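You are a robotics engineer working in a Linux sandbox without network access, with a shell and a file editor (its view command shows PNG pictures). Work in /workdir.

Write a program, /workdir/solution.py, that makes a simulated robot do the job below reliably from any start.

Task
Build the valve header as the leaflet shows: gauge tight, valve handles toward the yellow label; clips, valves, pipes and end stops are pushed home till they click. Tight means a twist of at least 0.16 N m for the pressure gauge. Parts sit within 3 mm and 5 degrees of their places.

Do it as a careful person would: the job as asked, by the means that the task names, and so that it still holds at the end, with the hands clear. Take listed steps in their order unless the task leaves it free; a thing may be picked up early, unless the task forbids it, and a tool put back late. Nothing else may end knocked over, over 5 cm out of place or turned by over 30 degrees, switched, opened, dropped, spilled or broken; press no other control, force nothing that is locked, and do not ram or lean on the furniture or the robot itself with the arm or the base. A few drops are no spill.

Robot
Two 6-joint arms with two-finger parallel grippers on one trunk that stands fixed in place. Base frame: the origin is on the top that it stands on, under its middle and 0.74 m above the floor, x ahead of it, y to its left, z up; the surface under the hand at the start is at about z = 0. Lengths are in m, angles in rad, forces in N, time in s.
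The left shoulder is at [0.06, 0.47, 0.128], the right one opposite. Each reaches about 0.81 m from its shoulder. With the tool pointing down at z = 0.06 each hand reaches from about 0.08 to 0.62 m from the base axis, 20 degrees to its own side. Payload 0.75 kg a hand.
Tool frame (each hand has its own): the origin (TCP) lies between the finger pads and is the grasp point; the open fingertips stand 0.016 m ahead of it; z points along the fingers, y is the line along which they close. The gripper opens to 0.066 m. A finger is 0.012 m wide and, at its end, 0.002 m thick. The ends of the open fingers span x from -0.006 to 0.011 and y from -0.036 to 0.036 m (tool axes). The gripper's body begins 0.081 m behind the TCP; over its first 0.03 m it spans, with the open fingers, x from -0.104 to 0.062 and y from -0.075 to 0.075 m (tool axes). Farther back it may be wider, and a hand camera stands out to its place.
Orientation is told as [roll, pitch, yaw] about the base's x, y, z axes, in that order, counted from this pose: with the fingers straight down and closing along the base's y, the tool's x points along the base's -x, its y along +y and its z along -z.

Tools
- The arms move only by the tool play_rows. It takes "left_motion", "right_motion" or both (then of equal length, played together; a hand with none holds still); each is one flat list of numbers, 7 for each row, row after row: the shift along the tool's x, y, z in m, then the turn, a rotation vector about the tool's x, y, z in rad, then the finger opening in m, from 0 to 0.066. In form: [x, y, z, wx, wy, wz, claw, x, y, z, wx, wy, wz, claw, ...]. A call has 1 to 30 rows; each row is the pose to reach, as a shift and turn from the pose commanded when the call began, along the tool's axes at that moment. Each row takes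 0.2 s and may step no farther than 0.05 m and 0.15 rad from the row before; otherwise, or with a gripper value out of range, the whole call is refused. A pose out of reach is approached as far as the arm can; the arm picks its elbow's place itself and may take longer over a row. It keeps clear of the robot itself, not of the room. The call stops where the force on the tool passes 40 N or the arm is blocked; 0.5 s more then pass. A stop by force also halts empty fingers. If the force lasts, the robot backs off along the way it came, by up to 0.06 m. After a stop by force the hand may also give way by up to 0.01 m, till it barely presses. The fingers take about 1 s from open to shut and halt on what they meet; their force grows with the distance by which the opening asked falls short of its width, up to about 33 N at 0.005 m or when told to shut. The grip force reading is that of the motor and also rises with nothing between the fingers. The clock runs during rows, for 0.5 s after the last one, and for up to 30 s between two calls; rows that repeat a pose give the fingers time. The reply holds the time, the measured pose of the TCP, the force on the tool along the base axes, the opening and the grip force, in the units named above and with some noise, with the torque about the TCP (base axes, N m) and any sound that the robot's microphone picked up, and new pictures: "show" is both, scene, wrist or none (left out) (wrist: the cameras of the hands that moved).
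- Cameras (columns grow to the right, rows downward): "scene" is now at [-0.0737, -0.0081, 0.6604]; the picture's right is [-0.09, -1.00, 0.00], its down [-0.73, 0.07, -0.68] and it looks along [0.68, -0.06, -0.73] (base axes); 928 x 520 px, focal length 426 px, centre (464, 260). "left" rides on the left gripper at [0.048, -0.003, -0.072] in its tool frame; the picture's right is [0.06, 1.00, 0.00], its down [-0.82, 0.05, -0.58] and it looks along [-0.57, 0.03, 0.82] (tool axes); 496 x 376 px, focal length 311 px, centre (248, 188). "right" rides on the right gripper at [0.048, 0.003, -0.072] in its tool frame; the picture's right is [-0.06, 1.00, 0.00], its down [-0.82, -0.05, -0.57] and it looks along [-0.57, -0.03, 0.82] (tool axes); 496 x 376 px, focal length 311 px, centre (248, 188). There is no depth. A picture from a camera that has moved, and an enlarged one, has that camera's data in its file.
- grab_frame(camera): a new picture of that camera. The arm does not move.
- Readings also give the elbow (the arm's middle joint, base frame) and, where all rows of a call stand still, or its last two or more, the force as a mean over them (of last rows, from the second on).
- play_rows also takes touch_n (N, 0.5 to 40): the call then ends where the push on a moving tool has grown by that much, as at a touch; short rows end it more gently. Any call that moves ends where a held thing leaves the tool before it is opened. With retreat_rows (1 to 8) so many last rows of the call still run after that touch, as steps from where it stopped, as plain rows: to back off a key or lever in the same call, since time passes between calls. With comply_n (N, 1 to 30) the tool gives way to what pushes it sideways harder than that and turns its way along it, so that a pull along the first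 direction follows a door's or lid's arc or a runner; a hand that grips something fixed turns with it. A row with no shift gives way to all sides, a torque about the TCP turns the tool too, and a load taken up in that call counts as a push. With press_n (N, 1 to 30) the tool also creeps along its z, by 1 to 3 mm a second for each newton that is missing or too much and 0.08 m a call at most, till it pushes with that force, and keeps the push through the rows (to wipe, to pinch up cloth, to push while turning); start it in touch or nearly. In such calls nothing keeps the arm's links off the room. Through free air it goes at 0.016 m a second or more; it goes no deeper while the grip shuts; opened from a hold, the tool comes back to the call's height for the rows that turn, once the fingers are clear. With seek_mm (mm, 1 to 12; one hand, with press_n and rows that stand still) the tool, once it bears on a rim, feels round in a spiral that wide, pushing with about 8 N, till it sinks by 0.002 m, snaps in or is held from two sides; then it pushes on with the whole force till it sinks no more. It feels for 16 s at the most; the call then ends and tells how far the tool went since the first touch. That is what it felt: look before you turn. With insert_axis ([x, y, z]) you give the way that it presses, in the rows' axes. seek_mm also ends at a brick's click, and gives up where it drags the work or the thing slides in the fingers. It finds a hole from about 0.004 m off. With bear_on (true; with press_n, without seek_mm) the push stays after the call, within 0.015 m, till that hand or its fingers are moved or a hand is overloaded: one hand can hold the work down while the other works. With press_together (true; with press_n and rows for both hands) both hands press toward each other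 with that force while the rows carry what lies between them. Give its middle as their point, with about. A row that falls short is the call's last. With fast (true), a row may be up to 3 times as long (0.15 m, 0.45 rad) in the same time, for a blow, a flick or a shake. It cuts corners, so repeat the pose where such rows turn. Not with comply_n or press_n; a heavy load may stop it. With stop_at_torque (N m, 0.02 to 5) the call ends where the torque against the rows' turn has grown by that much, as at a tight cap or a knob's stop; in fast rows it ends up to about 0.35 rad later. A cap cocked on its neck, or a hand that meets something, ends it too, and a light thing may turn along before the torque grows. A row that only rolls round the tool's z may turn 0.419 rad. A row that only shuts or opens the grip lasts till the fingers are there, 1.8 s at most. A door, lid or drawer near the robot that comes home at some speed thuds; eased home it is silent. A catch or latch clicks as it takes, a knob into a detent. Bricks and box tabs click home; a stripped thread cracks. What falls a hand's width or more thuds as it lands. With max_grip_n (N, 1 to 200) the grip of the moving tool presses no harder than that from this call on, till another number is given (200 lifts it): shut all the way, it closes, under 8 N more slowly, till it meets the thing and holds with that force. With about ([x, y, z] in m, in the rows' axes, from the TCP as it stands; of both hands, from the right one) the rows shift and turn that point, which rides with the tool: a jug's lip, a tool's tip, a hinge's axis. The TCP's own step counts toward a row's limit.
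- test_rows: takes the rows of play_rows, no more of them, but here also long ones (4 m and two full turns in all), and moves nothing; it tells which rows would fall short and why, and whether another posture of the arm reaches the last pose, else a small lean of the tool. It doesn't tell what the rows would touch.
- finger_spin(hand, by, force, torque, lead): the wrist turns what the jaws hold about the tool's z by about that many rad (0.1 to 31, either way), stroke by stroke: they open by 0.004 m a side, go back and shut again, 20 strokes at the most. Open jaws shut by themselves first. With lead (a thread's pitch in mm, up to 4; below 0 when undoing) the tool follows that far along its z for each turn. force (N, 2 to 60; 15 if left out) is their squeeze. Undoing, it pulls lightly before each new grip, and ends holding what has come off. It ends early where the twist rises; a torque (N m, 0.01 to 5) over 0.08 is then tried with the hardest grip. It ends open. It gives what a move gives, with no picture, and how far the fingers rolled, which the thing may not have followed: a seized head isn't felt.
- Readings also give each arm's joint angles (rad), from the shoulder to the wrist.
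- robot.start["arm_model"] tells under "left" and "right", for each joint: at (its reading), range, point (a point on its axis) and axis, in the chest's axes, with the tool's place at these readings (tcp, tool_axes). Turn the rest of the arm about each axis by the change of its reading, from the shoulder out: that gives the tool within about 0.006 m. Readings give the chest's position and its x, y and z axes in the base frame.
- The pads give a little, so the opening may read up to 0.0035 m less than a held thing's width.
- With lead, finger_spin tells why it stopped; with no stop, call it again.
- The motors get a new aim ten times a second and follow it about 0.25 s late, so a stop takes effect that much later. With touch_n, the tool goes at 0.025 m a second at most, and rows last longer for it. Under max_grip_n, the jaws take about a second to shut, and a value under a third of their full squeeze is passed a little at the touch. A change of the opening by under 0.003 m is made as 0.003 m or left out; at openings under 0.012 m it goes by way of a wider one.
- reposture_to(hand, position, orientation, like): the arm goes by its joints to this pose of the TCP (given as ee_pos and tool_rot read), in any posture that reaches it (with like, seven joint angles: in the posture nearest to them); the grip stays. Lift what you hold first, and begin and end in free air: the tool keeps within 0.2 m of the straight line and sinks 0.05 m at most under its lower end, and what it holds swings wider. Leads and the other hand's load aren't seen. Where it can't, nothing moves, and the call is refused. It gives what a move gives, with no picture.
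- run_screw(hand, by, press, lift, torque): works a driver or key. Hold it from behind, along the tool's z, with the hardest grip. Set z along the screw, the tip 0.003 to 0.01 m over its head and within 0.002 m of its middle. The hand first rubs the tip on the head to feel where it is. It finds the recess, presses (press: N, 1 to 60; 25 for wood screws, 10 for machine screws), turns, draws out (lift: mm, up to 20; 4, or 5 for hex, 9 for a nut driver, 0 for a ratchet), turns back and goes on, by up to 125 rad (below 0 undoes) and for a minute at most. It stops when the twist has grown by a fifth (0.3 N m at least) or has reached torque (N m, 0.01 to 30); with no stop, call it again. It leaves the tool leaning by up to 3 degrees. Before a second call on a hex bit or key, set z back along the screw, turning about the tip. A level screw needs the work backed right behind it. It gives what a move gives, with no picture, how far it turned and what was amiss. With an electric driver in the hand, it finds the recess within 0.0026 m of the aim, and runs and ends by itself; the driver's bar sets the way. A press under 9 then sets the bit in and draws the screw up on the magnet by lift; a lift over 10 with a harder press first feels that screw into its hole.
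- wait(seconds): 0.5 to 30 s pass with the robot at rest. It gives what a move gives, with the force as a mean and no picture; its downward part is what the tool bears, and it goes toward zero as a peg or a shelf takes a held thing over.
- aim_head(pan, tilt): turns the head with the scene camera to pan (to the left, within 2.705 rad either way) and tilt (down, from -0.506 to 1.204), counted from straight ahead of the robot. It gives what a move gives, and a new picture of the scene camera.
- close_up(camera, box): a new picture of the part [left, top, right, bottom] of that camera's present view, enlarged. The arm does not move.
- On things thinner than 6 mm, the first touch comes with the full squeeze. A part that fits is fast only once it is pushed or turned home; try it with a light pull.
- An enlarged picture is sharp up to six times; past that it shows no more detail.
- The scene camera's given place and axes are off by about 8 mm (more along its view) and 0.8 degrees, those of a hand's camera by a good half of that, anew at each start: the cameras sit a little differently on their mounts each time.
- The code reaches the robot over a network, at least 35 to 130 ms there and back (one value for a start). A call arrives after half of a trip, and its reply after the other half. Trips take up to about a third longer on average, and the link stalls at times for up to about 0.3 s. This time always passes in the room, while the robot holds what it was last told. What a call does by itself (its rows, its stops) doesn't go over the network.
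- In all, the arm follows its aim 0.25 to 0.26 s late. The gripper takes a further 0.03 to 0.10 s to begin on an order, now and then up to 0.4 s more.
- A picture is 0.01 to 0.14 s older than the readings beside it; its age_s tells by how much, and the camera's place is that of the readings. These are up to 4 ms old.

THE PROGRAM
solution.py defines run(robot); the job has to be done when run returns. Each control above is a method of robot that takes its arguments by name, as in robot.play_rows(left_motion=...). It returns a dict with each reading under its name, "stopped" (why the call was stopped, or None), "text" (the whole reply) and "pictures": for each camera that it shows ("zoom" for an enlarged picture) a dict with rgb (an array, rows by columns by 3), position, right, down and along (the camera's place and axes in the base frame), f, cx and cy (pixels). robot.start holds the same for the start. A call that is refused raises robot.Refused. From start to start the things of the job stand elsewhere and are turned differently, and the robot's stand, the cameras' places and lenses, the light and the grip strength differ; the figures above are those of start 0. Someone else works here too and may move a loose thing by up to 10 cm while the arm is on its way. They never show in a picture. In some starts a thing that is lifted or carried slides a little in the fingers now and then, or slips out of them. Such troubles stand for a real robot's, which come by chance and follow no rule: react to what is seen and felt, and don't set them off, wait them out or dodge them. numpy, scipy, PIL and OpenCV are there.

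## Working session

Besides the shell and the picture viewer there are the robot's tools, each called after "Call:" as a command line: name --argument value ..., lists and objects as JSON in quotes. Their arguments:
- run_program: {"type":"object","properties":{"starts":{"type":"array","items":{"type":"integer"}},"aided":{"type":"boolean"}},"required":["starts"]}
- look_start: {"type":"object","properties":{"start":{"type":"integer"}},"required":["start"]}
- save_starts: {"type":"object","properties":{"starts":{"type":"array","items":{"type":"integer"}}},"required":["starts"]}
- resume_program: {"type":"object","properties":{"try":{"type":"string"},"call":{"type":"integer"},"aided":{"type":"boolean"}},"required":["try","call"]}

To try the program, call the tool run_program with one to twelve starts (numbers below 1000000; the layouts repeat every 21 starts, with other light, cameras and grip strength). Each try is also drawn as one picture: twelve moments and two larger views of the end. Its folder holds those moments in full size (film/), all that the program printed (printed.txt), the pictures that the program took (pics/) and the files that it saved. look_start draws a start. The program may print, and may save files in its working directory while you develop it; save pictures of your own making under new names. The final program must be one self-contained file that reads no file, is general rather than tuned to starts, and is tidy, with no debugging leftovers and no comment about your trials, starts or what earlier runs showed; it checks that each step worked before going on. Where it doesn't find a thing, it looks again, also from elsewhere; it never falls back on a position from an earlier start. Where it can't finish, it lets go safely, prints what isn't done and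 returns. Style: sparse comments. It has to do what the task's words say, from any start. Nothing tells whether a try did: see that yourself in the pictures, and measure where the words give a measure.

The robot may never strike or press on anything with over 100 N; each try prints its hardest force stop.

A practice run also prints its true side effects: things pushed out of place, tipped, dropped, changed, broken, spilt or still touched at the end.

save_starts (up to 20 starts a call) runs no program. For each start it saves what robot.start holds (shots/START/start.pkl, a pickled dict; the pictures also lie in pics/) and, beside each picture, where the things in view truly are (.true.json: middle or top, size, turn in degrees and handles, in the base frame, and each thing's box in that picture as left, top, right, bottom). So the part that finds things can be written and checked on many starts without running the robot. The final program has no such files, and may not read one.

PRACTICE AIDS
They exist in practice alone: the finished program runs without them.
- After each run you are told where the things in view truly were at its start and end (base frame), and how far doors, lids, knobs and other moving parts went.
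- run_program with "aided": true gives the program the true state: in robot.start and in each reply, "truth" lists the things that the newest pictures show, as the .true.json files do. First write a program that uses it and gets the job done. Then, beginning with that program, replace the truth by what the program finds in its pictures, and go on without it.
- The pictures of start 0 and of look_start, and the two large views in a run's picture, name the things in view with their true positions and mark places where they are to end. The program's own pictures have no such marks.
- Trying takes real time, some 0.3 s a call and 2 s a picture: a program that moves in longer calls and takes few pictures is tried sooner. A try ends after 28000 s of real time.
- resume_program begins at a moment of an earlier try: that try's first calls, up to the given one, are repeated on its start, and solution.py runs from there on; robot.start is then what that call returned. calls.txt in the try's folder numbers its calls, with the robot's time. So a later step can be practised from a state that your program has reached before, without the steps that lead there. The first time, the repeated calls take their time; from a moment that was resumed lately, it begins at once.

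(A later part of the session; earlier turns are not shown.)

Call:
run_program --starts '[44,45,46,47,48,50,51,52]' --aided true

```text
start 44: the program ran to its end; ended at 400 s after 242 calls; force stops 1, the hardest at 44 N; side effects: none; picture: runs/039_start44/film.png
truly, at the start (base frame, m): brass header middle [0.575, 0.041, 0.039], turned 90.0 degrees; saddle clip middle [0.496, -0.232, 0.024], turned 131.0 degrees; saddle clip middle [0.64, 0.295, 0.016], turned 89.0 degrees; pressure gauge middle [0.354, 0.359, 0.025], turned 148.0 degrees; red push-fit valve middle [0.527, -0.185, 0.045], turned 90.0 degrees; white push-fit valve middle [0.472, -0.169, 0.024], turned 178.0 degrees; blue push-fit valve middle [0.386, -0.212, 0.024], turned -52.0 degrees; red pipe length middle [0.52, 0.285, 0.057], turned 90.0 degrees; white pipe length middle [0.445, 0.285, 0.057], turned 90.0 degrees; blue pipe length middle [0.37, 0.285, 0.057], turned 90.0 degrees; red end stop middle [0.672, -0.035, 0.011], turned -67.0 degrees; white end stop middle [0.479, 0.416, 0.011], turned -64.0 degrees; blue end stop middle [0.391, -0.297, 0.025], turned 128.0 degrees; leaflet middle [0.186, 0.146, 0.133], turned 88.0 degrees; header mount middle [0.425, 0.05, 0.042], turned 90.0 degrees; valve header board middle [0.485, 0.05, 0.016], turned 90.0 degrees
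truly, at the end (base frame, m): brass header middle [0.424, 0.041, 0.066], turned 91.0 degrees; saddle clip middle [0.426, -0.075, 0.068], turned 90.0 degrees; saddle clip middle [0.423, 0.175, 0.068], turned -89.0 degrees; pressure gauge middle [0.423, 0.136, 0.111], turned 90.0 degrees; red push-fit valve middle [0.527, -0.185, 0.045], turned 90.0 degrees; white push-fit valve middle [0.472, -0.169, 0.024], turned 178.0 degrees; blue push-fit valve middle [0.386, -0.213, 0.024], turned -52.0 degrees; red pipe length middle [0.52, 0.285, 0.057], turned 90.0 degrees; white pipe length middle [0.445, 0.285, 0.057], turned 90.0 degrees; blue pipe length middle [0.37, 0.285, 0.057], turned 90.0 degrees; red end stop middle [0.672, -0.035, 0.011], turned -67.0 degrees; white end stop middle [0.479, 0.416, 0.011], turned -64.0 degrees; blue end stop middle [0.391, -0.297, 0.025], turned 128.0 degrees; scrap tray middle [0.3, 0.495, 0.013], turned 90.0 degrees

start 45: the program ran to its end; ended at 1936 s after 1074 calls; force stops 0; side effects: manifold stop white is still touched; picture: runs/039_start45/film.png
truly, at the start (base frame, m): brass header middle [0.602, -0.031, 0.039], turned -97.0 degrees; saddle clip middle [0.505, -0.343, 0.024], turned 177.0 degrees; saddle clip middle [0.552, 0.254, 0.024], turned 165.0 degrees; pressure gauge middle [0.58, 0.166, 0.025], turned -101.0 degrees; red push-fit valve middle [0.462, -0.308, 0.024], turned -64.0 degrees; white push-fit valve middle [0.594, -0.325, 0.024], turned 47.0 degrees; blue push-fit valve middle [0.306, -0.13, 0.019], turned 148.0 degrees; red pipe length middle [0.52, 0.185, 0.057], turned 90.0 degrees; white pipe length middle [0.445, 0.185, 0.057], turned 90.0 degrees; blue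 pipe length middle [0.37, 0.185, 0.057], turned 90.0 degrees; red end stop middle [0.395, -0.444, 0.011], turned 89.0 degrees; white end stop middle [0.528, 0.355, 0.011], turned -92.0 degrees; blue end stop middle [0.665, -0.264, 0.012], turned 93.0 degrees; leaflet middle [0.176, -0.058, 0.133], turned 87.0 degrees; header mount middle [0.425, -0.05, 0.042], turned 90.0 degrees; valve header board middle [0.485, -0.05, 0.016], turned 90.0 degrees
truly, at the end (base frame, m): brass header middle [0.426, -0.059, 0.066], turned 90.0 degrees; saddle clip middle [0.426, -0.174, 0.068], turned -90.0 degrees; saddle clip middle [0.426, 0.076, 0.068], turned 90.0 degrees; pressure gauge middle [0.426, 0.036, 0.107], turned 90.0 degrees; red push-fit valve middle [0.433, -0.128, 0.105], turned 91.0 degrees; white push-fit valve middle [0.433, -0.072, 0.105], turned 93.0 degrees; blue push-fit valve middle [0.433, -0.018, 0.105], turned 88.0 degrees; red pipe length middle [0.425, -0.128, 0.16], turned 104.0 degrees; white pipe length middle [0.426, -0.073, 0.16], turned 14.0 degrees; blue pipe length middle [0.426, -0.018, 0.16], turned 150.0 degrees; red end stop middle [0.425, -0.128, 0.198], turned 162.0 degrees; white end stop middle [0.511, 0.358, 0.033], turned -93.0 degrees; blue end stop middle [0.665, -0.264, 0.012], turned 93.0 degrees; scrap tray middle [0.3, 0.395, 0.013], turned 90.0 degrees; valve header board middle [0.486, -0.05, 0.016], turned 90.0 degrees; header mount middle [0.426, -0.049, 0.042], turned 90.0 degrees

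start 46: the program ran to its end; ended at 1289 s after 697 calls; force stops 0; side effects: manifold clip1 is still touched; picture: runs/039_start46/film.png
truly, at the start (base frame, m): brass header middle [0.575, 0.041, 0.039], turned 90.0 degrees; saddle clip middle [0.639, -0.181, 0.016], turned -70.0 degrees; saddle clip middle [0.563, 0.321, 0.024], turned -178.0 degrees; pressure gauge middle [0.519, 0.201, 0.025], turned -136.0 degrees; red push-fit valve middle [0.632, -0.005, 0.024], turned -43.0 degrees; white push-fit valve middle [0.499, -0.244, 0.024], turned -42.0 degrees; blue push-fit valve middle [0.328, 0.11, 0.023], turned -179.0 degrees; red pipe length middle [0.52, 0.285, 0.057], turned 90.0 degrees; white pipe length middle [0.445, 0.285, 0.057], turned 90.0 degrees; blue pipe length middle [0.37, 0.285, 0.057], turned 90.0 degrees; red end stop middle [0.642, -0.252, 0.025], turned -25.0 degrees; white end stop middle [0.41, 0.282, 0.025], turned 90.0 degrees; blue end stop middle [0.497, -0.322, 0.012], turned 179.0 degrees; leaflet middle [0.167, 0.143, 0.133], turned 93.0 degrees; header mount middle [0.425, 0.05, 0.042], turned 90.0 degrees; scrap tray middle [0.3, 0.495, 0.013], turned 90.0 degrees
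truly, at the end (base frame, m): brass header middle [0.427, 0.039, 0.066], turned 89.0 degrees; saddle clip middle [0.426, -0.077, 0.068], turned -91.0 degrees; saddle clip middle [0.43, 0.169, 0.086], turned 89.0 degrees; pressure gauge middle [0.519, 0.198, 0.025], turned -141.0 degrees; red push-fit valve middle [0.634, -0.007, 0.024], turned -43.0 degrees; white push-fit valve middle [0.501, -0.246, 0.024], turned -42.0 degrees; blue push-fit valve middle [0.33, 0.109, 0.023], turned -179.0 degrees; red pipe length middle [0.522, 0.283, 0.057], turned 90.0 degrees; white pipe length middle [0.447, 0.284, 0.057], turned 90.0 degrees; blue pipe length middle [0.372, 0.284, 0.057], turned 90.0 degrees; red end stop middle [0.642, -0.254, 0.025], turned -25.0 degrees; white end stop middle [0.412, 0.281, 0.025], turned 90.0 degrees; blue end stop middle [0.497, -0.322, 0.012], turned 179.0 degrees; header mount middle [0.427, 0.048, 0.042], turned 89.0 degrees; valve header board middle [0.487, 0.048, 0.016], turned 90.0 degrees; leaflet middle [0.167, 0.143, 0.133], turned 93.0 degrees

start 47: the program ran to its end; ended at 526 s after 292 calls; force stops 3, the hardest at 42 N; side effects: none; picture: runs/039_start47/film.png
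truly, at the start (base frame, m): brass header middle [0.575, 0.041, 0.039], turned 90.0 degrees; saddle clip middle [0.502, -0.154, 0.024], turned -70.0 degrees; saddle clip middle [0.595, 0.316, 0.024], turned 104.0 degrees; pressure gauge middle [0.628, 0.165, 0.025], turned -95.0 degrees; red push-fit valve middle [0.528, -0.098, 0.024], turned -52.0 degrees; white push-fit valve middle [0.522, -0.226, 0.024], turned -173.0 degrees; blue push-fit valve middle [0.332, -0.124, 0.023], turned -179.0 degrees; red pipe length middle [0.52, 0.285, 0.057], turned 90.0 degrees; white pipe length middle [0.445, 0.285, 0.057], turned 90.0 degrees; blue pipe length middle [0.37, 0.285, 0.057], turned 90.0 degrees; red end stop middle [0.39, -0.35, 0.011], turned 122.0 degrees; white end stop middle [0.491, 0.331, 0.025], turned 103.0 degrees; blue end stop middle [0.641, -0.268, 0.025], turned 21.0 degrees; leaflet middle [0.203, 0.12, 0.133], turned 90.0 degrees; header mount middle [0.425, 0.05, 0.042], turned 90.0 degrees; valve header board middle [0.485, 0.05, 0.016], turned 90.0 degrees
truly, at the end (base frame, m): brass header middle [0.427, 0.042, 0.066], turned 90.0 degrees; saddle clip middle [0.426, -0.076, 0.071], turned 90.0 degrees; saddle clip middle [0.426, 0.176, 0.068], turned 90.0 degrees; pressure gauge middle [0.63, 0.165, 0.025], turned -95.0 degrees; red push-fit valve middle [0.528, -0.096, 0.024], turned -48.0 degrees; white push-fit valve middle [0.522, -0.225, 0.024], turned -173.0 degrees; blue push-fit valve middle [0.332, -0.124, 0.023], turned -180.0 degrees; red pipe length middle [0.52, 0.285, 0.057], turned 90.0 degrees; white pipe length middle [0.445, 0.285, 0.057], turned 90.0 degrees; blue pipe length middle [0.37, 0.285, 0.057], turned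 90.0 degrees; red end stop middle [0.39, -0.35, 0.011], turned 122.0 degrees; white end stop middle [0.491, 0.331, 0.025], turned 103.0 degrees; blue end stop middle [0.641, -0.268, 0.025], turned 21.0 degrees; scrap tray middle [0.3, 0.495, 0.013], turned 90.0 degrees

start 48: the program ran to its end; ended at 1187 s after 691 calls; force stops 0; side effects: none; picture: runs/039_start48/film.png
truly, at the start (base frame, m): brass header middle [0.612, -0.021, 0.039], turned -71.0 degrees; saddle clip middle [0.48, -0.338, 0.024], turned -6.0 degrees; saddle clip middle [0.369, 0.25, 0.024], turned -40.0 degrees; pressure gauge middle [0.579, 0.245, 0.025], turned -124.0 degrees; red push-fit valve middle [0.64, -0.354, 0.024], turned 6.0 degrees; white push-fit valve middle [0.436, -0.314, 0.024], turned 103.0 degrees; blue push-fit valve middle [0.309, -0.241, 0.02], turned 142.0 degrees; red pipe length middle [0.52, 0.185, 0.057], turned 90.0 degrees; white pipe length middle [0.445, 0.185, 0.057], turned 90.0 degrees; blue pipe length middle [0.37, 0.185, 0.057], turned 90.0 degrees; white end stop middle [0.53, 0.337, 0.011], turned 172.0 degrees; blue end stop middle [0.357, -0.426, 0.011], turned 57.0 degrees; leaflet middle [0.166, -0.066, 0.133], turned 91.0 degrees; header mount middle [0.425, -0.05, 0.042], turned 90.0 degrees; valve header board middle [0.485, -0.05, 0.016], turned 90.0 degrees; scrap tray middle [0.3, 0.395, 0.013], turned 90.0 degrees
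truly, at the end (base frame, m): brass header middle [0.425, -0.06, 0.066], turned 90.0 degrees; saddle clip middle [0.425, -0.176, 0.068], turned -90.0 degrees; saddle clip middle [0.425, 0.074, 0.068], turned -91.0 degrees; pressure gauge middle [0.425, 0.035, 0.107], turned 90.0 degrees; red push-fit valve middle [0.432, -0.129, 0.105], turned 90.0 degrees; white push-fit valve middle [0.432, -0.073, 0.105], turned 91.0 degrees; blue push-fit valve middle [0.432, -0.019, 0.105], turned 89.0 degrees; red pipe length middle [0.425, -0.129, 0.16], turned 121.0 degrees; white pipe length middle [0.424, -0.073, 0.16], turned 134.0 degrees; blue pipe length middle [0.425, -0.019, 0.16], turned 149.0 degrees; red end stop middle [0.424, -0.128, 0.198], turned -177.0 degrees; white end stop middle [0.424, -0.073, 0.198], turned -173.0 degrees; blue end stop middle [0.424, -0.019, 0.198], turned 131.0 degrees; scrap tray middle [0.3, 0.395, 0.013], turned 90.0 degrees

start 50: the program ran to its end; ended at 2134 s after 1060 calls; force stops 0; side effects: none; picture: runs/039_start50/film.png
truly, at the start (base frame, m): brass header middle [0.575, 0.041, 0.039], turned 90.0 degrees; saddle clip middle [0.594, -0.251, 0.024], turned 176.0 degrees; saddle clip middle [0.567, 0.255, 0.024], turned -136.0 degrees; pressure gauge middle [0.629, 0.338, 0.025], turned -42.0 degrees; red push-fit valve middle [0.465, -0.234, 0.024], turned -92.0 degrees; white push-fit valve middle [0.625, -0.164, 0.024], turned -180.0 degrees; blue push-fit valve middle [0.332, -0.026, 0.024], turned 78.0 degrees; red pipe length middle [0.52, 0.285, 0.057], turned 90.0 degrees; white pipe length middle [0.445, 0.285, 0.057], turned 90.0 degrees; blue pipe length middle [0.37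, 0.285, 0.057], turned 90.0 degrees; red end stop middle [0.521, -0.336, 0.011], turned -3.0 degrees; white end stop middle [0.391, 0.392, 0.025], turned -123.0 degrees; blue end stop middle [0.609, -0.312, 0.011], turned -119.0 degrees; leaflet middle [0.172, 0.031, 0.133], turned 90.0 degrees; header mount middle [0.425, 0.05, 0.042], turned 90.0 degrees; valve header board middle [0.485, 0.05, 0.016], turned 90.0 degrees
truly, at the end (base frame, m): brass header middle [0.425, 0.042, 0.066], turned 90.0 degrees; saddle clip middle [0.425, -0.075, 0.068], turned -90.0 degrees; saddle clip middle [0.425, 0.175, 0.068], turned -90.0 degrees; pressure gauge middle [0.425, 0.137, 0.107], turned 90.0 degrees; red push-fit valve middle [0.432, -0.027, 0.105], turned 91.0 degrees; white push-fit valve middle [0.432, 0.028, 0.105], turned 90.0 degrees; blue push-fit valve middle [0.432, 0.083, 0.105], turned 92.0 degrees; red pipe length middle [0.425, -0.027, 0.16], turned 123.0 degrees; white pipe length middle [0.425, 0.028, 0.16], turned 150.0 degrees; blue pipe length middle [0.425, 0.083, 0.16], turned -146.0 degrees; red end stop middle [0.425, -0.027, 0.198], turned -19.0 degrees; white end stop middle [0.425, 0.029, 0.198], turned -46.0 degrees; blue end stop middle [0.582, -0.249, 0.025], turned -164.0 degrees; scrap tray middle [0.3, 0.495, 0.013], turned 90.0 degrees; valve header board middle [0.485, 0.05, 0.016], turned 90.0 degrees; header mount middle [0.425, 0.05, 0.042], turned 90.0 degrees
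part); save(job,name)
    ~~~~~~~~~~~^^^^^^
  File "solution.py", line 2130, in install
    raise Trouble(f'the {part.name} could not be fitted')
<run_path>.Trouble: the blue stop could not be fitted

start 51: the program ran to its end; ended at 242 s after 141 calls; force stops 0; side effects: none; picture: runs/039_start51/film.png
truly, at the start (base frame, m): brass header middle [0.575, 0.041, 0.039], turned 90.0 degrees; saddle clip middle [0.629, -0.025, 0.024], turned 75.0 degrees; saddle clip middle [0.52, 0.179, 0.024], turned -150.0 degrees; pressure gauge middle [0.57, 0.3, 0.025], turned 107.0 degrees; red push-fit valve middle [0.621, -0.248, 0.024], turned -136.0 degrees; white push-fit valve middle [0.466, -0.235, 0.024], turned -63.0 degrees; blue push-fit valve middle [0.364, -0.211, 0.024], turned 75.0 degrees; red pipe length middle [0.52, 0.285, 0.057], turned 90.0 degrees; white pipe length middle [0.445, 0.285, 0.057], turned 90.0 degrees; blue pipe length middle [0.37, 0.285, 0.057], turned 90.0 degrees; red end stop middle [0.677, -0.085, 0.011], turned 165.0 degrees; white end stop middle [0.497, 0.422, 0.011], turned -18.0 degrees; blue end stop middle [0.487, -0.314, 0.011], turned -172.0 degrees; leaflet middle [0.175, 0.009, 0.133], turned 89.0 degrees; header mount middle [0.425, 0.05, 0.042], turned 90.0 degrees; valve header board middle [0.485, 0.05, 0.016], turned 90.0 degrees
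truly, at the end (base frame, m): brass header middle [0.425, 0.041, 0.066], turned 90.0 degrees; saddle clip middle [0.54, -0.259, 0.024], turned 0.0 degrees; saddle clip middle [0.493, 0.188, 0.024], turned 177.0 degrees; pressure gauge middle [0.57, 0.3, 0.025], turned 107.0 degrees; red push-fit valve middle [0.621, -0.248, 0.024], turned -136.0 degrees; white push-fit valve middle [0.466, -0.235, 0.024], turned -63.0 degrees; blue push-fit valve middle [0.364, -0.211, 0.024], turned 75.0 degrees; red pipe length middle [0.52, 0.285, 0.057], turned 90.0 degrees; white pipe length middle [0.445, 0.285, 0.057], turned 90.0 degrees; blue pipe length middle [0.37, 0.285, 0.057], turned 90.0 degrees; red end stop middle [0.677, -0.085, 0.011], turned 165.0 degrees; white end stop middle [0.497, 0.422, 0.011], turned -18.0 degrees; blue end stop middle [0.487, -0.314, 0.011], turned -172.0 degrees; scrap tray middle [0.3, 0.495, 0.013], turned 90.0 degrees

start 52: the program ran to its end; ended at 380 s after 240 calls; force stops 4, the hardest at 40 N; side effects: none; picture: runs/039_start52/film.png
truly, at the start (base frame, m): brass header middle [0.629, -0.014, 0.039], turned -99.0 degrees; saddle clip middle [0.452, -0.242, 0.024], turned -57.0 degrees; saddle clip middle [0.599, 0.246, 0.024], turned 175.0 degrees; pressure gauge middle [0.585, 0.19, 0.025], turned -117.0 degrees; red push-fit valve middle [0.387, -0.255, 0.024], turned -75.0 degrees; white push-fit valve middle [0.561, -0.248, 0.024], turned 127.0 degrees; blue push-fit valve middle [0.331, -0.124, 0.024], turned 80.0 degrees; red pipe length middle [0.52, 0.285, 0.057], turned 90.0 degrees; white pipe length middle [0.445, 0.285, 0.057], turned 90.0 degrees; blue pipe length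 middle [0.37, 0.285, 0.057], turned 90.0 degrees; red end stop middle [0.445, -0.313, 0.011], turned -26.0 degrees; white end stop middle [0.53, 0.378, 0.025], turned -107.0 degrees; blue end stop middle [0.253, -0.349, 0.012], turned -41.0 degrees; leaflet middle [0.173, 0.05, 0.133], turned 93.0 degrees; header mount middle [0.425, 0.05, 0.042], turned 90.0 degrees; valve header board middle [0.485, 0.05, 0.016], turned 90.0 degrees
truly, at the end (base frame, m): brass header middle [0.426, 0.04, 0.043], turned 89.0 degrees; saddle clip middle [0.438, -0.353, 0.02], turned -61.0 degrees; saddle clip middle [0.426, 0.173, 0.05], turned 84.0 degrees; pressure gauge middle [0.561, 0.16, 0.025], turned -116.0 degrees; red push-fit valve middle [0.273, -0.317, 0.01], turned -60.0 degrees; white push-fit valve middle [0.525, -0.267, 0.024], turned 156.0 degrees; blue push-fit valve middle [0.313, -0.159, 0.024], turned 81.0 degrees; red pipe length middle [0.495, 0.253, 0.057], turned 91.0 degrees; white pipe length middle [0.42, 0.252, 0.057], turned 91.0 degrees; blue pipe length middle [0.345, 0.251, 0.057], turned 91.0 degrees; red end stop middle [0.442, -0.347, 0.011], turned -25.0 degrees; white end stop middle [0.504, 0.347, 0.025], turned -106.0 degrees; blue end stop middle [0.209, -0.343, 0.012], turned 156.0 degrees; header mount middle [0.676, -0.337, 0.034], turned -3.0 degrees; scrap tray middle [0.3, 0.495, 0.013], turned 90.0 degrees; valve header board middle [0.463, 0.017, 0.016], turned 91.0 degrees
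```

```bash
cd /workdir; for s in 44 51 47 52; do W=150 dev/S 039_start$s 26; done
```

```text
== 039_start44
[103]     seek 2.4 [0.5 1.2 5.6][-0.5 -0.5  0.8] F [4.2 0.7 5.3]
[104]     seek 3.5 [0.5 1.9 4.1][-0.1 -0.9  0.4] F [0.8 1.  2.1]
[111]    ! play_rows stopped in row 2 (left hand): the force on the tool passed its limit at 44 N (the readings are from after the  []
[128] NOTE seated first clip 0.34 0.46 [ 0.1 -0.3 -1.1][ 0.2 -0.5  0.2] true[426. 174.  68.] -90.0 0
[128] SAVED first clip 128 t=238 real=401 robot=329
[128] plan second clip right w 45.0 firm True cost 0.6 z [-2.5  2.8 -9.3] at [ 508.3 -217.6   26.1] 0s
[139]  put True [436.1 -61.3  58.5] z [-0.   3.8 -9.2] 0s
[160] NOTE seated second clip 0.35 0.46 [ 0.  -0.  -0.3][ 0.2 -0.3 -0. ] true[426. -76.  68.] 90.0 0
[160] SAVED second clip 160 t=279 real=458 robot=383
[160] plan gauge left w 50.0 firm True cost 2.3 z [-2.9 -4.9 -8.3] at [361.7 374.9  26.3] 0s
[163] PRINT gauge: the gauge does not lie as thought
[167] plan gauge left w 50.0 firm True cost 4.3 z [-0.6 -5.6 -8.3] at [361.5 374.8  26.4] 0s
[170] PRINT gauge: the gauge does not lie as thought
[174] plan gauge left w 50.0 firm True cost 4.7 z [-3.6 -6.2 -7. ] at [361.6 374.8  26.3] 0s
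[184]  put True [434.2 149.7  76. ] z [ 7.1  0.1 -7.1] 0s
[201] PRINT gauge: no grip to turn it with
[205] PRINT gauge: no grip to turn it with
[207] PRINT gauge: no grip to turn it with
[209] PRINT gauge: no grip to turn it with
[211] plan gauge left w 50.0 firm True cost 0.5 z [ 5.6  0.1 -8.3] at [434.2 149.7 114. ] 0s
[222]  put True [434.2 149.7  76. ] z [ 5.6  0.2 -8.3] 0s
[236] PRINT gauge: no grip to turn it with
[240] PRINT gauge: no grip to turn it with
[242] PRINT gauge: no grip to turn it with
[242] DONE
[242] END t=398 real=599 robot=503
== 039_start51
[30] SAVED prep 30 t=60 real=103 robot=51
[30] plan header left w 15.8 firm True cost 4.4 z [ 6.8 -1.9 -7.1] at [578.8  47.4  30.1] 2s
[39] PRINT header: the grip on the header missed
[45] plan header left w 15.8 firm True cost 6.9 z [ 6.8 -1.9 -7.1] at [580.7  47.5  30.2] 1s
[57]  put True [429.9  51.6  57.5] z [ 6.9 -1.7 -7. ] 0s
[83] NOTE seated header 0.43 0.51 [-0.  -0.4 -0.9][ 0. -0. -0.] true[425.  41.  66.] 90.0 0
[83] SAVED header 83 t=142 real=218 robot=153
[83] plan first clip right w 40.8 firm False cost 18.5 z [ 7.1  2.7 -6.5] at [638.4 -26.1  23.3] 1s
[93]  put False [ 540.  -228.    36.5] z [ 0.1  4.9 -8.7] 3s
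[102] plan first clip right w 20.0 firm False cost 8.7 z [ 0.   7.1 -7. ] at [ 540.5 -239.7   41.9] 2s
[105] PRINT first clip: the first clip does not lie as thought
[111] PRINT first clip: the first clip cannot be taken as it lies
[116] PRINT first clip: the first clip cannot be taken as it lies
[121] PRINT first clip: the first clip cannot be taken as it lies
[126] PRINT first clip: the first clip cannot be taken as it lies
[131] PRINT first clip: the first clip cannot be taken as it lies
[136] PRINT first clip: the first clip cannot be taken as it lies
[141] PRINT first clip: the first clip cannot be taken as it lies
[141] DONE
[141] END t=193 real=386 robot=256
== 039_start47
[126] plan first clip right w 45.0 firm True cost 0.1 z [-0.9 -1.6 -9.8] at [ 501.3 -379.    13.1] 0s
[136]  put True [426.6 -89.9  58.5] z [ 0.1  1.5 -9.9] 0s
[148]     seek 1.3 [-0.6  0.4  5.8][ 0.6 -0.4  0.1] F [-4.3 -3.7  2.3]
[149]     seek 2.4 [-0.7  0.5  5.7][ 0.6 -0.5 -0.3] F [4.9 2.9 4.8]
[150]     seek 3.5 [-1.3  0.6  5.8][ 0.7 -0.6 -0.4] F [-3.8 -3.5 -0.1]
[158]     seek 1.3 [0.1 0.1 4.7][ 0.5 -0.4  0. ] F [6.5 4.5 4.9]
[164]    ! play_rows stopped in row 2 (right hand): the force on the tool passed its limit at 40 N (the readings are from after the []
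[179]    ! play_rows stopped in row 2 (right hand): the force on the tool passed its limit at 40 N (the readings are from after the []
[182] PRINT first clip: it is not fast
[200]    ! play_rows stopped in row 2 (right hand): the force on the tool passed its limit at 42 N (the readings are from after the []
[203] PRINT first clip: it is not fast
[219] plan first clip left w 45.0 firm True cost 0.0 z [ -0.1   0.  -10. ] at [601.5 298.6  26.1] 0s
[229]  put True [430.9 160.7  58.5] z [  0.    0.7 -10. ] 0s
[244]     seek 1.3 [-0.4 -1.7  8.5][-0.6 -0.6 -0.1] F [ 0.6 -2.4  6.4]
[245]     seek 2.4 [-0.6 -1.5  8.4][-0.8 -0.7 -0.1] F [ 3.9 -3.1  6.7]
[246]     seek 3.5 [-0.6 -1.1  2.4][-0.6 -0.6  0.2] F [ 0.   1.4 -3.5]
[265] NOTE seated first clip 0.40 0.45 [-0.1 -0.2 -1.2][-0.1  0.2 -0.4] true[426. 176.  68.] 90.0 0
[265] SAVED first clip 265 t=448 real=753 robot=649
[268] PRINT second clip: the second clip cannot be taken as it lies
[283] PRINT second clip: the second clip cannot be taken as it lies
[286] PRINT second clip: the second clip cannot be taken as it lies
[288] PRINT second clip: the second clip cannot be taken as it lies
[290] PRINT second clip: the second clip cannot be taken as it lies
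[292] PRINT second clip: the second clip cannot be taken as it lies
[292] DONE
[292] END t=504 real=847 robot=694
== 039_start52
[63] PRINT header: stopped in row 3 (right hand): the force on the tool passed its limit at 40 N (the readings are from after the stop); the commanded
[64]    ! play_rows stopped in row 8 (right hand): the force on the tool passed its limit at 40 N (the readings are from after the []
[64] PRINT header: stopped in row 8 (right hand): the force on the tool passed its limit at 40 N (the readings are from after the stop); the commanded
[65]    ! play_rows stopped in row 8 (right hand): the force on the tool passed its limit at 40 N (the readings are from after the []
[65] PRINT header: stopped in row 8 (right hand): the force on the tool passed its limit at 40 N (the readings are from after the stop); the commanded
[66]  put False [ 377.9 -377.9   16. ] z [ 3.9 -3.9 -8.3] 1s
[67]    ! play_rows stopped in row 30 (right hand): the force on the tool passed its limit at 40 N (the readings are from after th []
[67] PRINT header: stopped in row 30 (right hand): the force on the tool passed its limit at 40 N (the readings are from after the stop); the commande
[68]  put False [ 377.9 -377.9   16. ] z [ 3.9 -3.9 -8.3] 0s
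[77] plan header right w 15.8 firm True cost 4.5 z [ 2.1  6.7 -7.1] at [ 384.  -382.1   25.8] 3s
[80] PRINT header: the header is not to be seen
[108] plan header right w 15.8 firm True cost 5.1 z [-3.7  6.6 -6.5] at [ 405.9 -404.7   26.5] 0s
[119]  put True [429.4  50.3  57.5] z [ 1.9  7.  -6.8] 0s
[141] NOTE seated header 0.22 0.02 [0.  0.  0.1][-0. -0.  0.] true[426.  40.  43.] 89.0 2
[141] SAVED header 141 t=228 real=402 robot=305
[141] plan first clip left w 20.0 firm False cost 7.6 z [-0.1 -1.9 -9.8] at [579.2 216.   26.1] 1s
[151]  put False [540. 460.   0.] z [-0.1 -2.  -9.8] 1s
[159] plan first clip left w 45.0 firm True cost 0.0 z [ -0.  -0. -10.] at [540.5 459.8  12.5] 0s
[169]  put True [429.9 175.6  58.5] z [ -0.2  -0.5 -10. ] 0s
[193] PRINT first clip: it is not fast
[204] PRINT first clip: it is not fast
[222] plan first clip right w 20.0 firm False cost 9.3 z [ 5.5 -0.7 -8.3] at [ 545.7 -344.7   23. ] 1s
[225] PRINT first clip: the first clip does not lie as thought
[240] PRINT first clip: the first clip cannot be taken as it lies
[240] DONE
[240] END t=380 real=577 robot=441
```

```bash
cd /workdir && sed -n '/SAVED prep/,/^\[69\]/p' runs/039_start52/log.txt | cut -c1-210
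```

```text
[32] SAVED prep 32 t=58 real=103 robot=50
[32] plan header left w 15.8 firm True cost 26.8 z [ 7.5 -3.4 -5.7] at [630.4 -19.7  30.3] 3s
[34]   locate left 0.02 n21 [ 1.3  0.  -0.4][ 0.1 -0.   0.2]
[35]   spot header 0.58 [-0.3 -0.1 -0.2][-0.1  0.   1.2]
[36]     slide [1.3 1.8 1.5][ 0.  -0.   0.3] F [-2.7  2.1 -1.2] load 0.0
[37]   locate left 0.00 n18 [ 1.   0.6 -0.3][0.1 0.1 0. ]
[38]   spot header 0.67 [ 0.8 -0.3 -0.4][-0.   0.8 -0.9]
[39]     slide [-0.2 -0.8  0.8][ 0.1 -0.   0.1] F [ 1.2 -2.1 -0.1] load 0.0
[40]     jaws 0 -> 15.1 33.9
[41]     slide [ 7.1  8.1 -1. ][ 0.4 -0.3  0.4] F [ 5.8 -6.3 -0.1] load 0.0
[42]     slide [-1.3  0.5 -2.5][ 0.4  0.  -0.3] F [ 3.4 -3.3 -6.9] load 5.3
[43]   grip 0.35 w15.3 [-3.8  0.4  1.4][ 1.4 -7.1  2.2] true[519.  15.  73.] -101.0 3
[43]  put False [429.4  50.3  57.5] z [ 7.4 -1.8 -6.5] 1s
[45]   grip 0.33 w15.3 [-0.   0.1  0.2][-0.2  1.3 -0.5] true[423.  61. 101.] -90.0 3
[46]   locate left 0.45 n36 [ 0. -0. -0.][ 0. -0.  0.]
[47]     slide [-0.5 -0.8  0.1][-0.1  0.3 -0.1] F [-2.5  1.7 -5.6] load 5.3
[48]     slide [-0.6 -0.9  2.6][-0.  -0.3 -0.1] F [-0.7  2.7 -5.9] load 5.3
[49]     bear 0 [-0.2 -0.3  0.1][-0.1  0.  -0.1] F [-0.4 -1.1 -8.1] 
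[50]     jaws 28.6 -> 28.2 0.1
[51]     slide [-1.9 -1.5 -0.6][-0.1  0.  -0. ] F [ 0.1  0.7 -0.1] load 0.0
[51] plan header right w 25.4 firm True cost 18.8 z [ 0.1  5.5 -8.3] at [428.7  52.1  57.3] 1s
[54]   locate right 0.30 n358 [0.1 1.3 0.1][-0.   0.1 -0.3]
[55]   spot header 0.45 [ 0.1  0.8 -0.1][-0.1  0.1  0.3]
[56]     slide [-1.7 -0.4  1.9][-0.   0.1 -0. ] F [ -8.3 -10.8  -1.7] load 0.0
[57]   locate right 0.31 n314 [ 0.4  1.3 -0.5][ 0.   0.  -0.1]
[58]   spot header 0.44 [ 0.1  0.3 -0.1][ 0.1 -0.  -0. ]
[59]     slide [-0.1 -0.3 -1.3][-0.3  0.2 -0.3] F [-7.6 -9.3 -2.3] load 0.0
[60]     jaws 0 -> 25.7 33.0
[61]     slide [17.9 -4.1  1.1][ 0.9 -1.7 -1.4] F [19.3 19.9  0.2] load 0.0
[62]     slide [  0.5   0.1 -18.4][-1.1  0.7  0.2] F [ 20.9  23.5 -11.9] load 5.3
[63]    ! play_rows stopped in row 3 (right hand): the force on the tool passed its limit at 40 N (the readings are from after the []
[63] PRINT header: stopped in row 3 (right hand): the force on the tool passed its limit at 40 N (the readings are from after the stop); the commanded pose is now the measured one
[64]    ! play_rows stopped in row 8 (right hand): the force on the tool passed its limit at 40 N (the readings are from after the []
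[64] PRINT header: stopped in row 8 (right hand): the force on the tool passed its limit at 40 N (the readings are from after the stop); the commanded pose is now the measured one
[65]    ! play_rows stopped in row 8 (right hand): the force on the tool passed its limit at 40 N (the readings are from after the []
[65] PRINT header: stopped in row 8 (right hand): the force on the tool passed its limit at 40 N (the readings are from after the stop); the commanded pose is now the measured one
[66]  put False [ 377.9 -377.9   16. ] z [ 3.9 -3.9 -8.3] 1s
[67]    ! play_rows stopped in row 30 (right hand): the force on the tool passed its limit at 40 N (the readings are from after th []
[67] PRINT header: stopped in row 30 (right hand): the force on the tool passed its limit at 40 N (the readings are from after the stop); the commanded pose is now the measured one
[68]  put False [ 377.9 -377.9   16. ] z [ 3.9 -3.9 -8.3] 0s
[70]   grip 0.27 w25.8 [-4.7 -0.9  8.6][-1.9  8.9 -0.1] true[ 407. -415.   43.] 136.0 8
[71]   locate right 0.00 n0 [-0.   0.2  0.2][0.  0.1 0.1]
[72]     slide [ 2.2 -1.7  8.7][-0.8 -0.6 -0.1] F [-4.7 -1.7 10.7] load 5.3
[73]     slide [ 3.6 -1.9 12.4][-1.1 -1.7 -0.1] F [-6.8  0.1 21.9] load 5.3
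[74]     bear 0 [0.1 0.  0.1][ 0.1 -0.  -0. ] F [-0.1  1.7  2.2] 
[75]     jaws 39.2 -> 38.8 0.0
[76]     slide [-1.8  0.1 -5.2][ 0.2  1.2 -0.1] F [ 1.9  1.7 -0.5] load 0.0
[77] plan header right w 15.8 firm True cost 4.5 z [ 2.1  6.7 -7.1] at [ 384.  -382.1   25.8] 3s
[79]   locate right 0.03 n129 [-0.5  1.  -0.7][0.1 0.1 0. ]
[80]   spot header 0.08 [-1.6 -2.6 -0. ][ 0.  -0.5 -2.6]
[80] PRINT header: the header is not to be seen
[85]   inspect header 2 None (array([ 405.9, -404.7,   26.5]), array([ 0.4, -0.6, 10. ]))
[86]   inspect blue pipe 2 None (array([354.7, 253.7,  56.5]), array([-1.4, -0.9,  9.9]))
[90]   inspect white pipe 4 None (array([424.8, 251.9,  56.5]), array([-0.1, -0.1, 10. ]))
[91]   inspect red pipe 3 None (array([499.8, 253.2,  56.4]), array([-0.1, -0.1, 10. ]))
[92]   ends blue valve 0.50 0.39 lead 0.11 [ 9.5 -2.9  0.8]
[92]   inspect blue valve 2 None (array([ 314.2, -162.5,   25.4]), array([ 9.5, -2.9,  0.8]))
[94]   ends white valve 0.37 0.29 lead 0.08 [3.9 9.2 0.2]
[94]   inspect white valve 2 None (array([ 529.8, -266.7,   26.1]), array([3.9, 9.2, 0.2]))
[96]   ends red valve 0.45 0.40 lead 0.05 [-8.7 -4.9 -0. ]
[96]   inspect red valve 2 None (array([ 273.4, -310.8,   12.8]), array([-8.7, -4.9, -0. ]))
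[97]   inspect gauge 3 None (array([562.2, 161.3,  26.3]), array([-8.9,  4.5,  0. ]))
[100]   inspect first clip 4 None (array([579.2, 216. ,  26.1]), array([-0.1, -0. , 10. ]))
[104]   inspect second clip 4 None (array([ 447.3, -355.4,   12.5]), array([ 0.1, -0.4, 10. ]))
[106]   inspect white stop 4 None (array([510.2, 347.8,  24.5]), array([-0., -0., 10.]))
[108]   inspect red stop 2 None (array([ 444.2, -345.5,   10.5]), array([-0., -0., 10.]))
[108] plan header right w 15.8 firm True cost 5.1 z [-3.7  6.6 -6.5] at [ 405.9 -404.7   26.5] 0s
[110]   locate right 0.13 n197 [-0.6  0.6 -0.5][0.1 0.1 0.1]
[111]   spot header 0.56 [-2.5 -5.5 -0. ][-0.1  0.8 -0.2]
[112]     slide [ 0.2  1.  -0.8][0.2 0.2 0. ] F [ 2.1 -0.6 -1.2] load 0.0
[113]   locate right 0.12 n162 [-0.2  0.7 -0.7][ 0.1  0.  -0. ]
[114]   spot header 0.53 [ 0.3  0.5 -0. ][0.5 0.8 0.1]
[115]     slide [0.2 0.8 0.2][ 0.1 -0.   0.1] F [-0.1 -0.4 -0.5] load 0.0
[116]     jaws 0 -> 15.1 33.1
[117]     slide [-0.  -0.1 -0. ][-0. -0.  0.] F [ 4.3 -0.3  0.4] load 0.0
[118]     slide [ 0.5 -0.5 -1.1][-0.3 -0.1  0.1] F [ 9.  -2.  -6.5] load 5.3
[119]   grip 0.41 w15.1 [-1.8 -0.2 -0.2][ 0.1 -1.9 -0.2] true[ 409. -413.   70.] 134.0 3
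[119]  put True [429.4  50.3  57.5] z [ 1.9  7.  -6.8] 0s
[122]   grip 0.46 w15.1 [-7.3 -0.  -0.3][ -0.  -10.3   0.2] true[425.  37. 105.] 90.0 11
[123]   locate right 0.18 n148 [ 0.1 -0.1 -0. ][-0.  0. -0.]
[124]     slide [-0.6 -1.4 -2.8][-0.4  0.1 -0.1] F [-2.2 -2.8 -9.5] load 5.3
[126]   held 0.45 off [-0.8 -0.7 -3.5] tilt [0.1 0.4] yaw -0.4 dgrip [-0.1 -0.   0.1][-0.  -0.1  0.1] true[426.  39.  95.] 90.0 1
[126]      fits [0.18, 0.45, 0.13, 0.14] [array([ 0. ,  0. , -0.1]), array([0.4, 1.5, 0. ]), array([ 0.1,  0. , -0. ])]
[127]     slide [ 1.9 -0.6  1.4][ 0.3 -0.2 -0.4] F [-0.7  0.6 -8.6] load 5.3
[129]   held 0.45 off [1.7 0.2 0.8] tilt [-0.2 -0.3] yaw -0.5 dgrip [ 0. -0.  0.][0. 0. 0.] true[429.  41.  99.] 90.0 1
[129]      fits [0.14, 0.45, 0.16, 0.12] [array([-0., -0., -0.]), array([ 0.2,  1.7, -0.2]), array([-0. ,  0.1, -0. ])]
[130]     slide [0.7 0.2 1.4][ 0.2 -0.1 -0.4] F [ 1.1  1.  -6. ] load 5.3
[132]   held 0.45 off [0.8 1.2 1.3] tilt [-0.1 -0.4] yaw -0.6 dgrip [-0. -0.  0.][ 0. -0.  0.] true[428.  42. 100.] 89.0 0
[132]      fits [0.12, 0.45, 0.16, 0.13] [array([ 0., -0., -0.]), array([-0. ,  1.2, -0.5]), array([-0. ,  0.1, -0. ])]
[133]     slide [-1.   0.4 -0.8][ 0.  -0.1  0.4] F [ 0.1  0.1 -7.8] load 5.3
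[134]     slide [-0.7  0.3  1. ][0.1 0.1 0.2] F [ 0.4  0.4 -5.3] load 5.3
[135]     slide [ 0.1 -0.2  0.4][-0.   0.1 -0.3] F [ 1.5  3.2 -7.3] load 5.3
[136]     jaws 28.6 -> 28.2 0.0
[137]     slide [-1.1  0.1 -0.7][-0.1  0.2  0.3] F [-3.1 -2.2 -1.7] load 0.0
[141] NOTE seated header 0.22 0.02 [0.  0.  0.1][-0. -0.  0.] true[426.  40.  43.] 89.0 2
[141] SAVED header 141 t=228 real=402 robot=305
[141] plan first clip left w 20.0 firm False cost 7.6 z [-0.1 -1.9 -9.8] at [579.2 216.   26.1] 1s
[143]   locate left 0.14 n136 [ 0.4 -0.  -1. ][ 0.2 -0.   0.1]
[144]   spot first clip 0.62 [ 0.8 -0.5 -0.1][ 0.3  0.5 -0.2]
[145]     slide [-1.9 -0.6 -2.5][ 0.   0.4 -0. ] F [ 0.4 -1.  -2.2] load 0.0
[146]   locate left 0.21 n138 [-0.4 -0.5  0.1][ 0.2  0.1 -0. ]
[147]   spot first clip 0.66 [-1.  -0.5  0. ][-1.1  0.1  0.2]
[148]     slide [-0.   0.3 -1.9][ 0.2  0.2 -0. ] F [ 0.6 -1.3 -1.2] load 0.0
[149]     jaws 0 -> 18.9 33.2
[150]     slide [1.2 0.1 0.2][ 0.1 -0.4  0.3] F [13.9 -5.9  0.5] load 0.1
[151]   grip 0.37 w18.9 [-0.3 -0.  -0.9][-0.3  0.4 -0.6] true[577. 216.  46.] 177.0 0
[151]  put False [540. 460.   0.] z [-0.1 -2.  -9.8] 1s
[153]   grip 0.40 w18.9 [-0.  -0.1  0.2][0.4 0.1 0. ] true[535. 461.  31.] -180.0 0
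[154]   locate left 0.18 n107 [ 0.2  0.1 -0.1][ 0. -0.  0.]
[155]     slide [ 0.8 -0.4  0. ][-0.2 -0.   0. ] F [ 2.2  0.1 -1.6] load 0.1
[156]     slide [ 1.3 -0.   2.9][-0.1 -0.1 -0.3] F [-1.8 -0.6  0.6] load 0.1
[157]     bear 0 [-0.8 -0.2  0.6][-0.   0.2 -0. ] F [-5.4 -1.  -1.9] 
[158]     jaws 32.4 -> 32.8 0.1
[159]     slide [ 0.9 -0.6  1.7][ 0.1 -0.1 -0. ] F [-1.1  0.  -0.8] load 0.0
[159] plan first clip left w 45.0 firm True cost 0.0 z [ -0.  -0. -10.] at [540.5 459.8  12.5] 0s
[161]   locate left 0.00 n22 [ 0.5  0.9 -0.8][0.1 0.1 0.1]
[162]   spot first clip 0.60 [ 0.6  1.  -0.6][ 0.2  1.1 -0.1]
[163]     slide [-0.9 -1.  -0. ][-0.2  0.2 -0.1] F [-3.   0.3 -0.4] load 0.0
[164]   locate left 0.00 n20 [ 0.7  0.5 -0.8][0.1 0.1 0.1]
[165]   spot first clip 0.69 [-0.2 -0.3 -0.2][-0.7  0.2 -0.3]
[166]     slide [ 0.4 -0.9  0. ][ 0.1 -0.2  0.1] F [ 4.4 -0.4 -0.7] load 0.0
[167]     jaws 0 -> 44.7 32.5
[168]     slide [ 0.1  0.1 -0.2][-0.  -0.1 -0. ] F [ 7.9  0.  -0.8] load 0.1
[169]   grip 0.38 w44.7 [ 1.3  0.2 -0.3][-1.2  2.8 -0.7] true[535. 461.  31.] 180.0 0
[169]  put True [429.9 175.6  58.5] z [ -0.2  -0.5 -10. ] 0s
[171]   grip 0.25 w44.7 [-2.2  0.3  3.9][ 0.7 -4.5  0.3] true[426. 176.  89.] 90.0 4
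[172]   locate left 0.09 n344 [ 0.  0. -0.][ 0. -0.  0.]
[173]     slide [-0.4  1.7  0.8][ 0.2 -0.   0.1] F [-4.5  3.1 -2.1] load 0.1
[175]   held 0.25 off [ 0.   1.9 -0.2] tilt [0.2 0. ] yaw -0.1 dgrip [-0.  -0.  -0.1][ 0.2 -0.3  0. ] true[425. 179.  84.] 90.0 0
[175]      fits [0.24, 0.24, 0.09, 0.05] [array([0.1, 0.1, 0.2]), array([-1.3,  0.9, -0.6]), array([ 0.7, -1.7, -0. ])]
[176]     slide [-0.5  0.9 -0.2][-0.1  0.1  0.2] F [-0.7  2.1 -1. ] load 0.1
[178]   held 0.25 off [ 0.1  1.1 -0.9] tilt [ 0.1 -0.1] yaw -0.1 dgrip [-0.  -0.   0.1][0.  0.1 0. ] true[425. 178.  83.] 90.0 0
[178]      fits [0.25, 0.25, 0.1, 0.05] [array([-0.4,  0.3,  0.5]), array([-1.7,  1.3, -0.6]), array([ 0.9, -1.6,  0.2])]
[179]     slide [-0.6  0.3 -1.2][ 0.1  0.  -0.4] F [ 0.   0.8 -1.9] load 0.1
[180]     slide [-0.1  0.5 -0.9][ 0.4  0.1 -0.2] F [-3.   2.2 -1.7] load 0.1
[181]     slide [ 1.8 -0.9  1.7][-0.2 -0.4 -0. ] F [ 5.9 -4.4 -0.1] load 0.1
[182]     bear 7.0 [-2.1  1.8 -9.2][0.8 1.  0. ] F [ 0.  -1.   2.1] 
[183]     bear 0 [ 0.2  0.3 -0.1][0.1 0.  0.1] F [-2.5  3.6 -3.2] 
[184]     jaws 58.199999999999996 -> 57.6 0.1
[185]     slide [0.8 0.2 0.8][-0.3 -0.2 -0.3] F [ 3.1 -2.8  1.3] load 0.0
[187]   locate left 0.09 n301 [ 0.6  0.6 -0.8][0.1 0.1 0.1]
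[188]     slide [-1.3  0.3  0.3][ 0.1  0.1 -0.1] F [-3.2  1.2 -1.2] load 0.0
[189]     slide [ 1.2 -0.9 -0.4][ 0.  -0.1 -0.1] F [ 2.2 -2.8 -0.3] load 0.0
[190]     bear 7.0 [-1.8  1.8 -8.8][ 0.9  0.9 -0. ] F [ 1.4 -0.3  2.5] 
[191]     bear 17.0 [-0.7  0.7 -3.7][ 0.3  0.4 -0. ] F [-0.6  0.8 23. ] 
[192]     bear 0 [ 0.1 -0.2  0.5][-0.1 -0.1 -0.1] F [ 2.5 -2.5  2.8] 
[193]     slide [ 1.1 -0.7 -0.6][-0.1 -0.2  0. ] F [ 0.   0.  -0.5] load 0.0
[193] PRINT first clip: it is not fast
[198]   locate left 0.10 n303 [ 0.7  0.7 -0.9][0.  0.1 0.1]
[199]     slide [-0.  -0.7  0.4][ 0.  -0.2 -0.4] F [ 1.2 -0.7 -0.6] load 0.0
[200]     slide [-0.1  0.6 -0.6][ 0.1 -0.  -0. ] F [-2.8  1.7 -2. ] load 0.0
[201]     bear 7.0 [-3.5  2.7 -9.8][0.8 1.  0.1] F [ 0.2 -0.5  4.2] 
[202]     bear 17.0 [-0.4  0.4 -2.1][ 0.1  0.  -0. ] F [-4.8  3.2 22. ] 
[203]     bear 0 [ 0.4 -0.3  0.1][-0.1 -0.1  0. ] F [ 6.5 -5.4  1. ] 
[204]     slide [-0.2  0.5  0.4][ 0.  -0.  -0.1] F [ 5.4 -2.9  1.2] load 0.0
[204] PRINT first clip: it is not fast
[211]   inspect first clip 4 None False
[216]   inspect first clip 3 None False
[218]   locate left 0.18 n380 [ 0.1  0.4 -0.8][0. 0. 0.]
[218]   inspect first clip 0 left False
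[221]   locate right 0.12 n500 [ 0.   0.8 -0.9][-0.  0. -0.]
[222]   inspect first clip 1 right (array([ 545.7, -344.7,   23. ]), array([-10. ,   0.5,   0. ]))
[222] plan first clip right w 20.0 firm False cost 9.3 z [ 5.5 -0.7 -8.3] at [ 545.7 -344.7   23. ] 1s
[224]   locate right 0.14 n328 [-0.   0.9 -0.4][ 0.  -0.   0.1]
[225]   spot first clip 0.43 [ 16.   28.7 -14.3][-56.2  38.2  68.1]
[225] PRINT first clip: the first clip does not lie as thought
[233]   inspect first clip 4 None False
[237]   inspect first clip 2 None False
[239]   locate right 0.14 n436 [ 0.2  0.9 -0.2][ 0.1 -0.   0.1]
[240]   inspect first clip 1 right (array([ 560.1, -335.5,    8.9]), array([  0.1,  -0.9, -10. ]))
[240] PRINT first clip: the first clip cannot be taken as it lies
[240] DONE
[240] END t=380 real=577 robot=441
```

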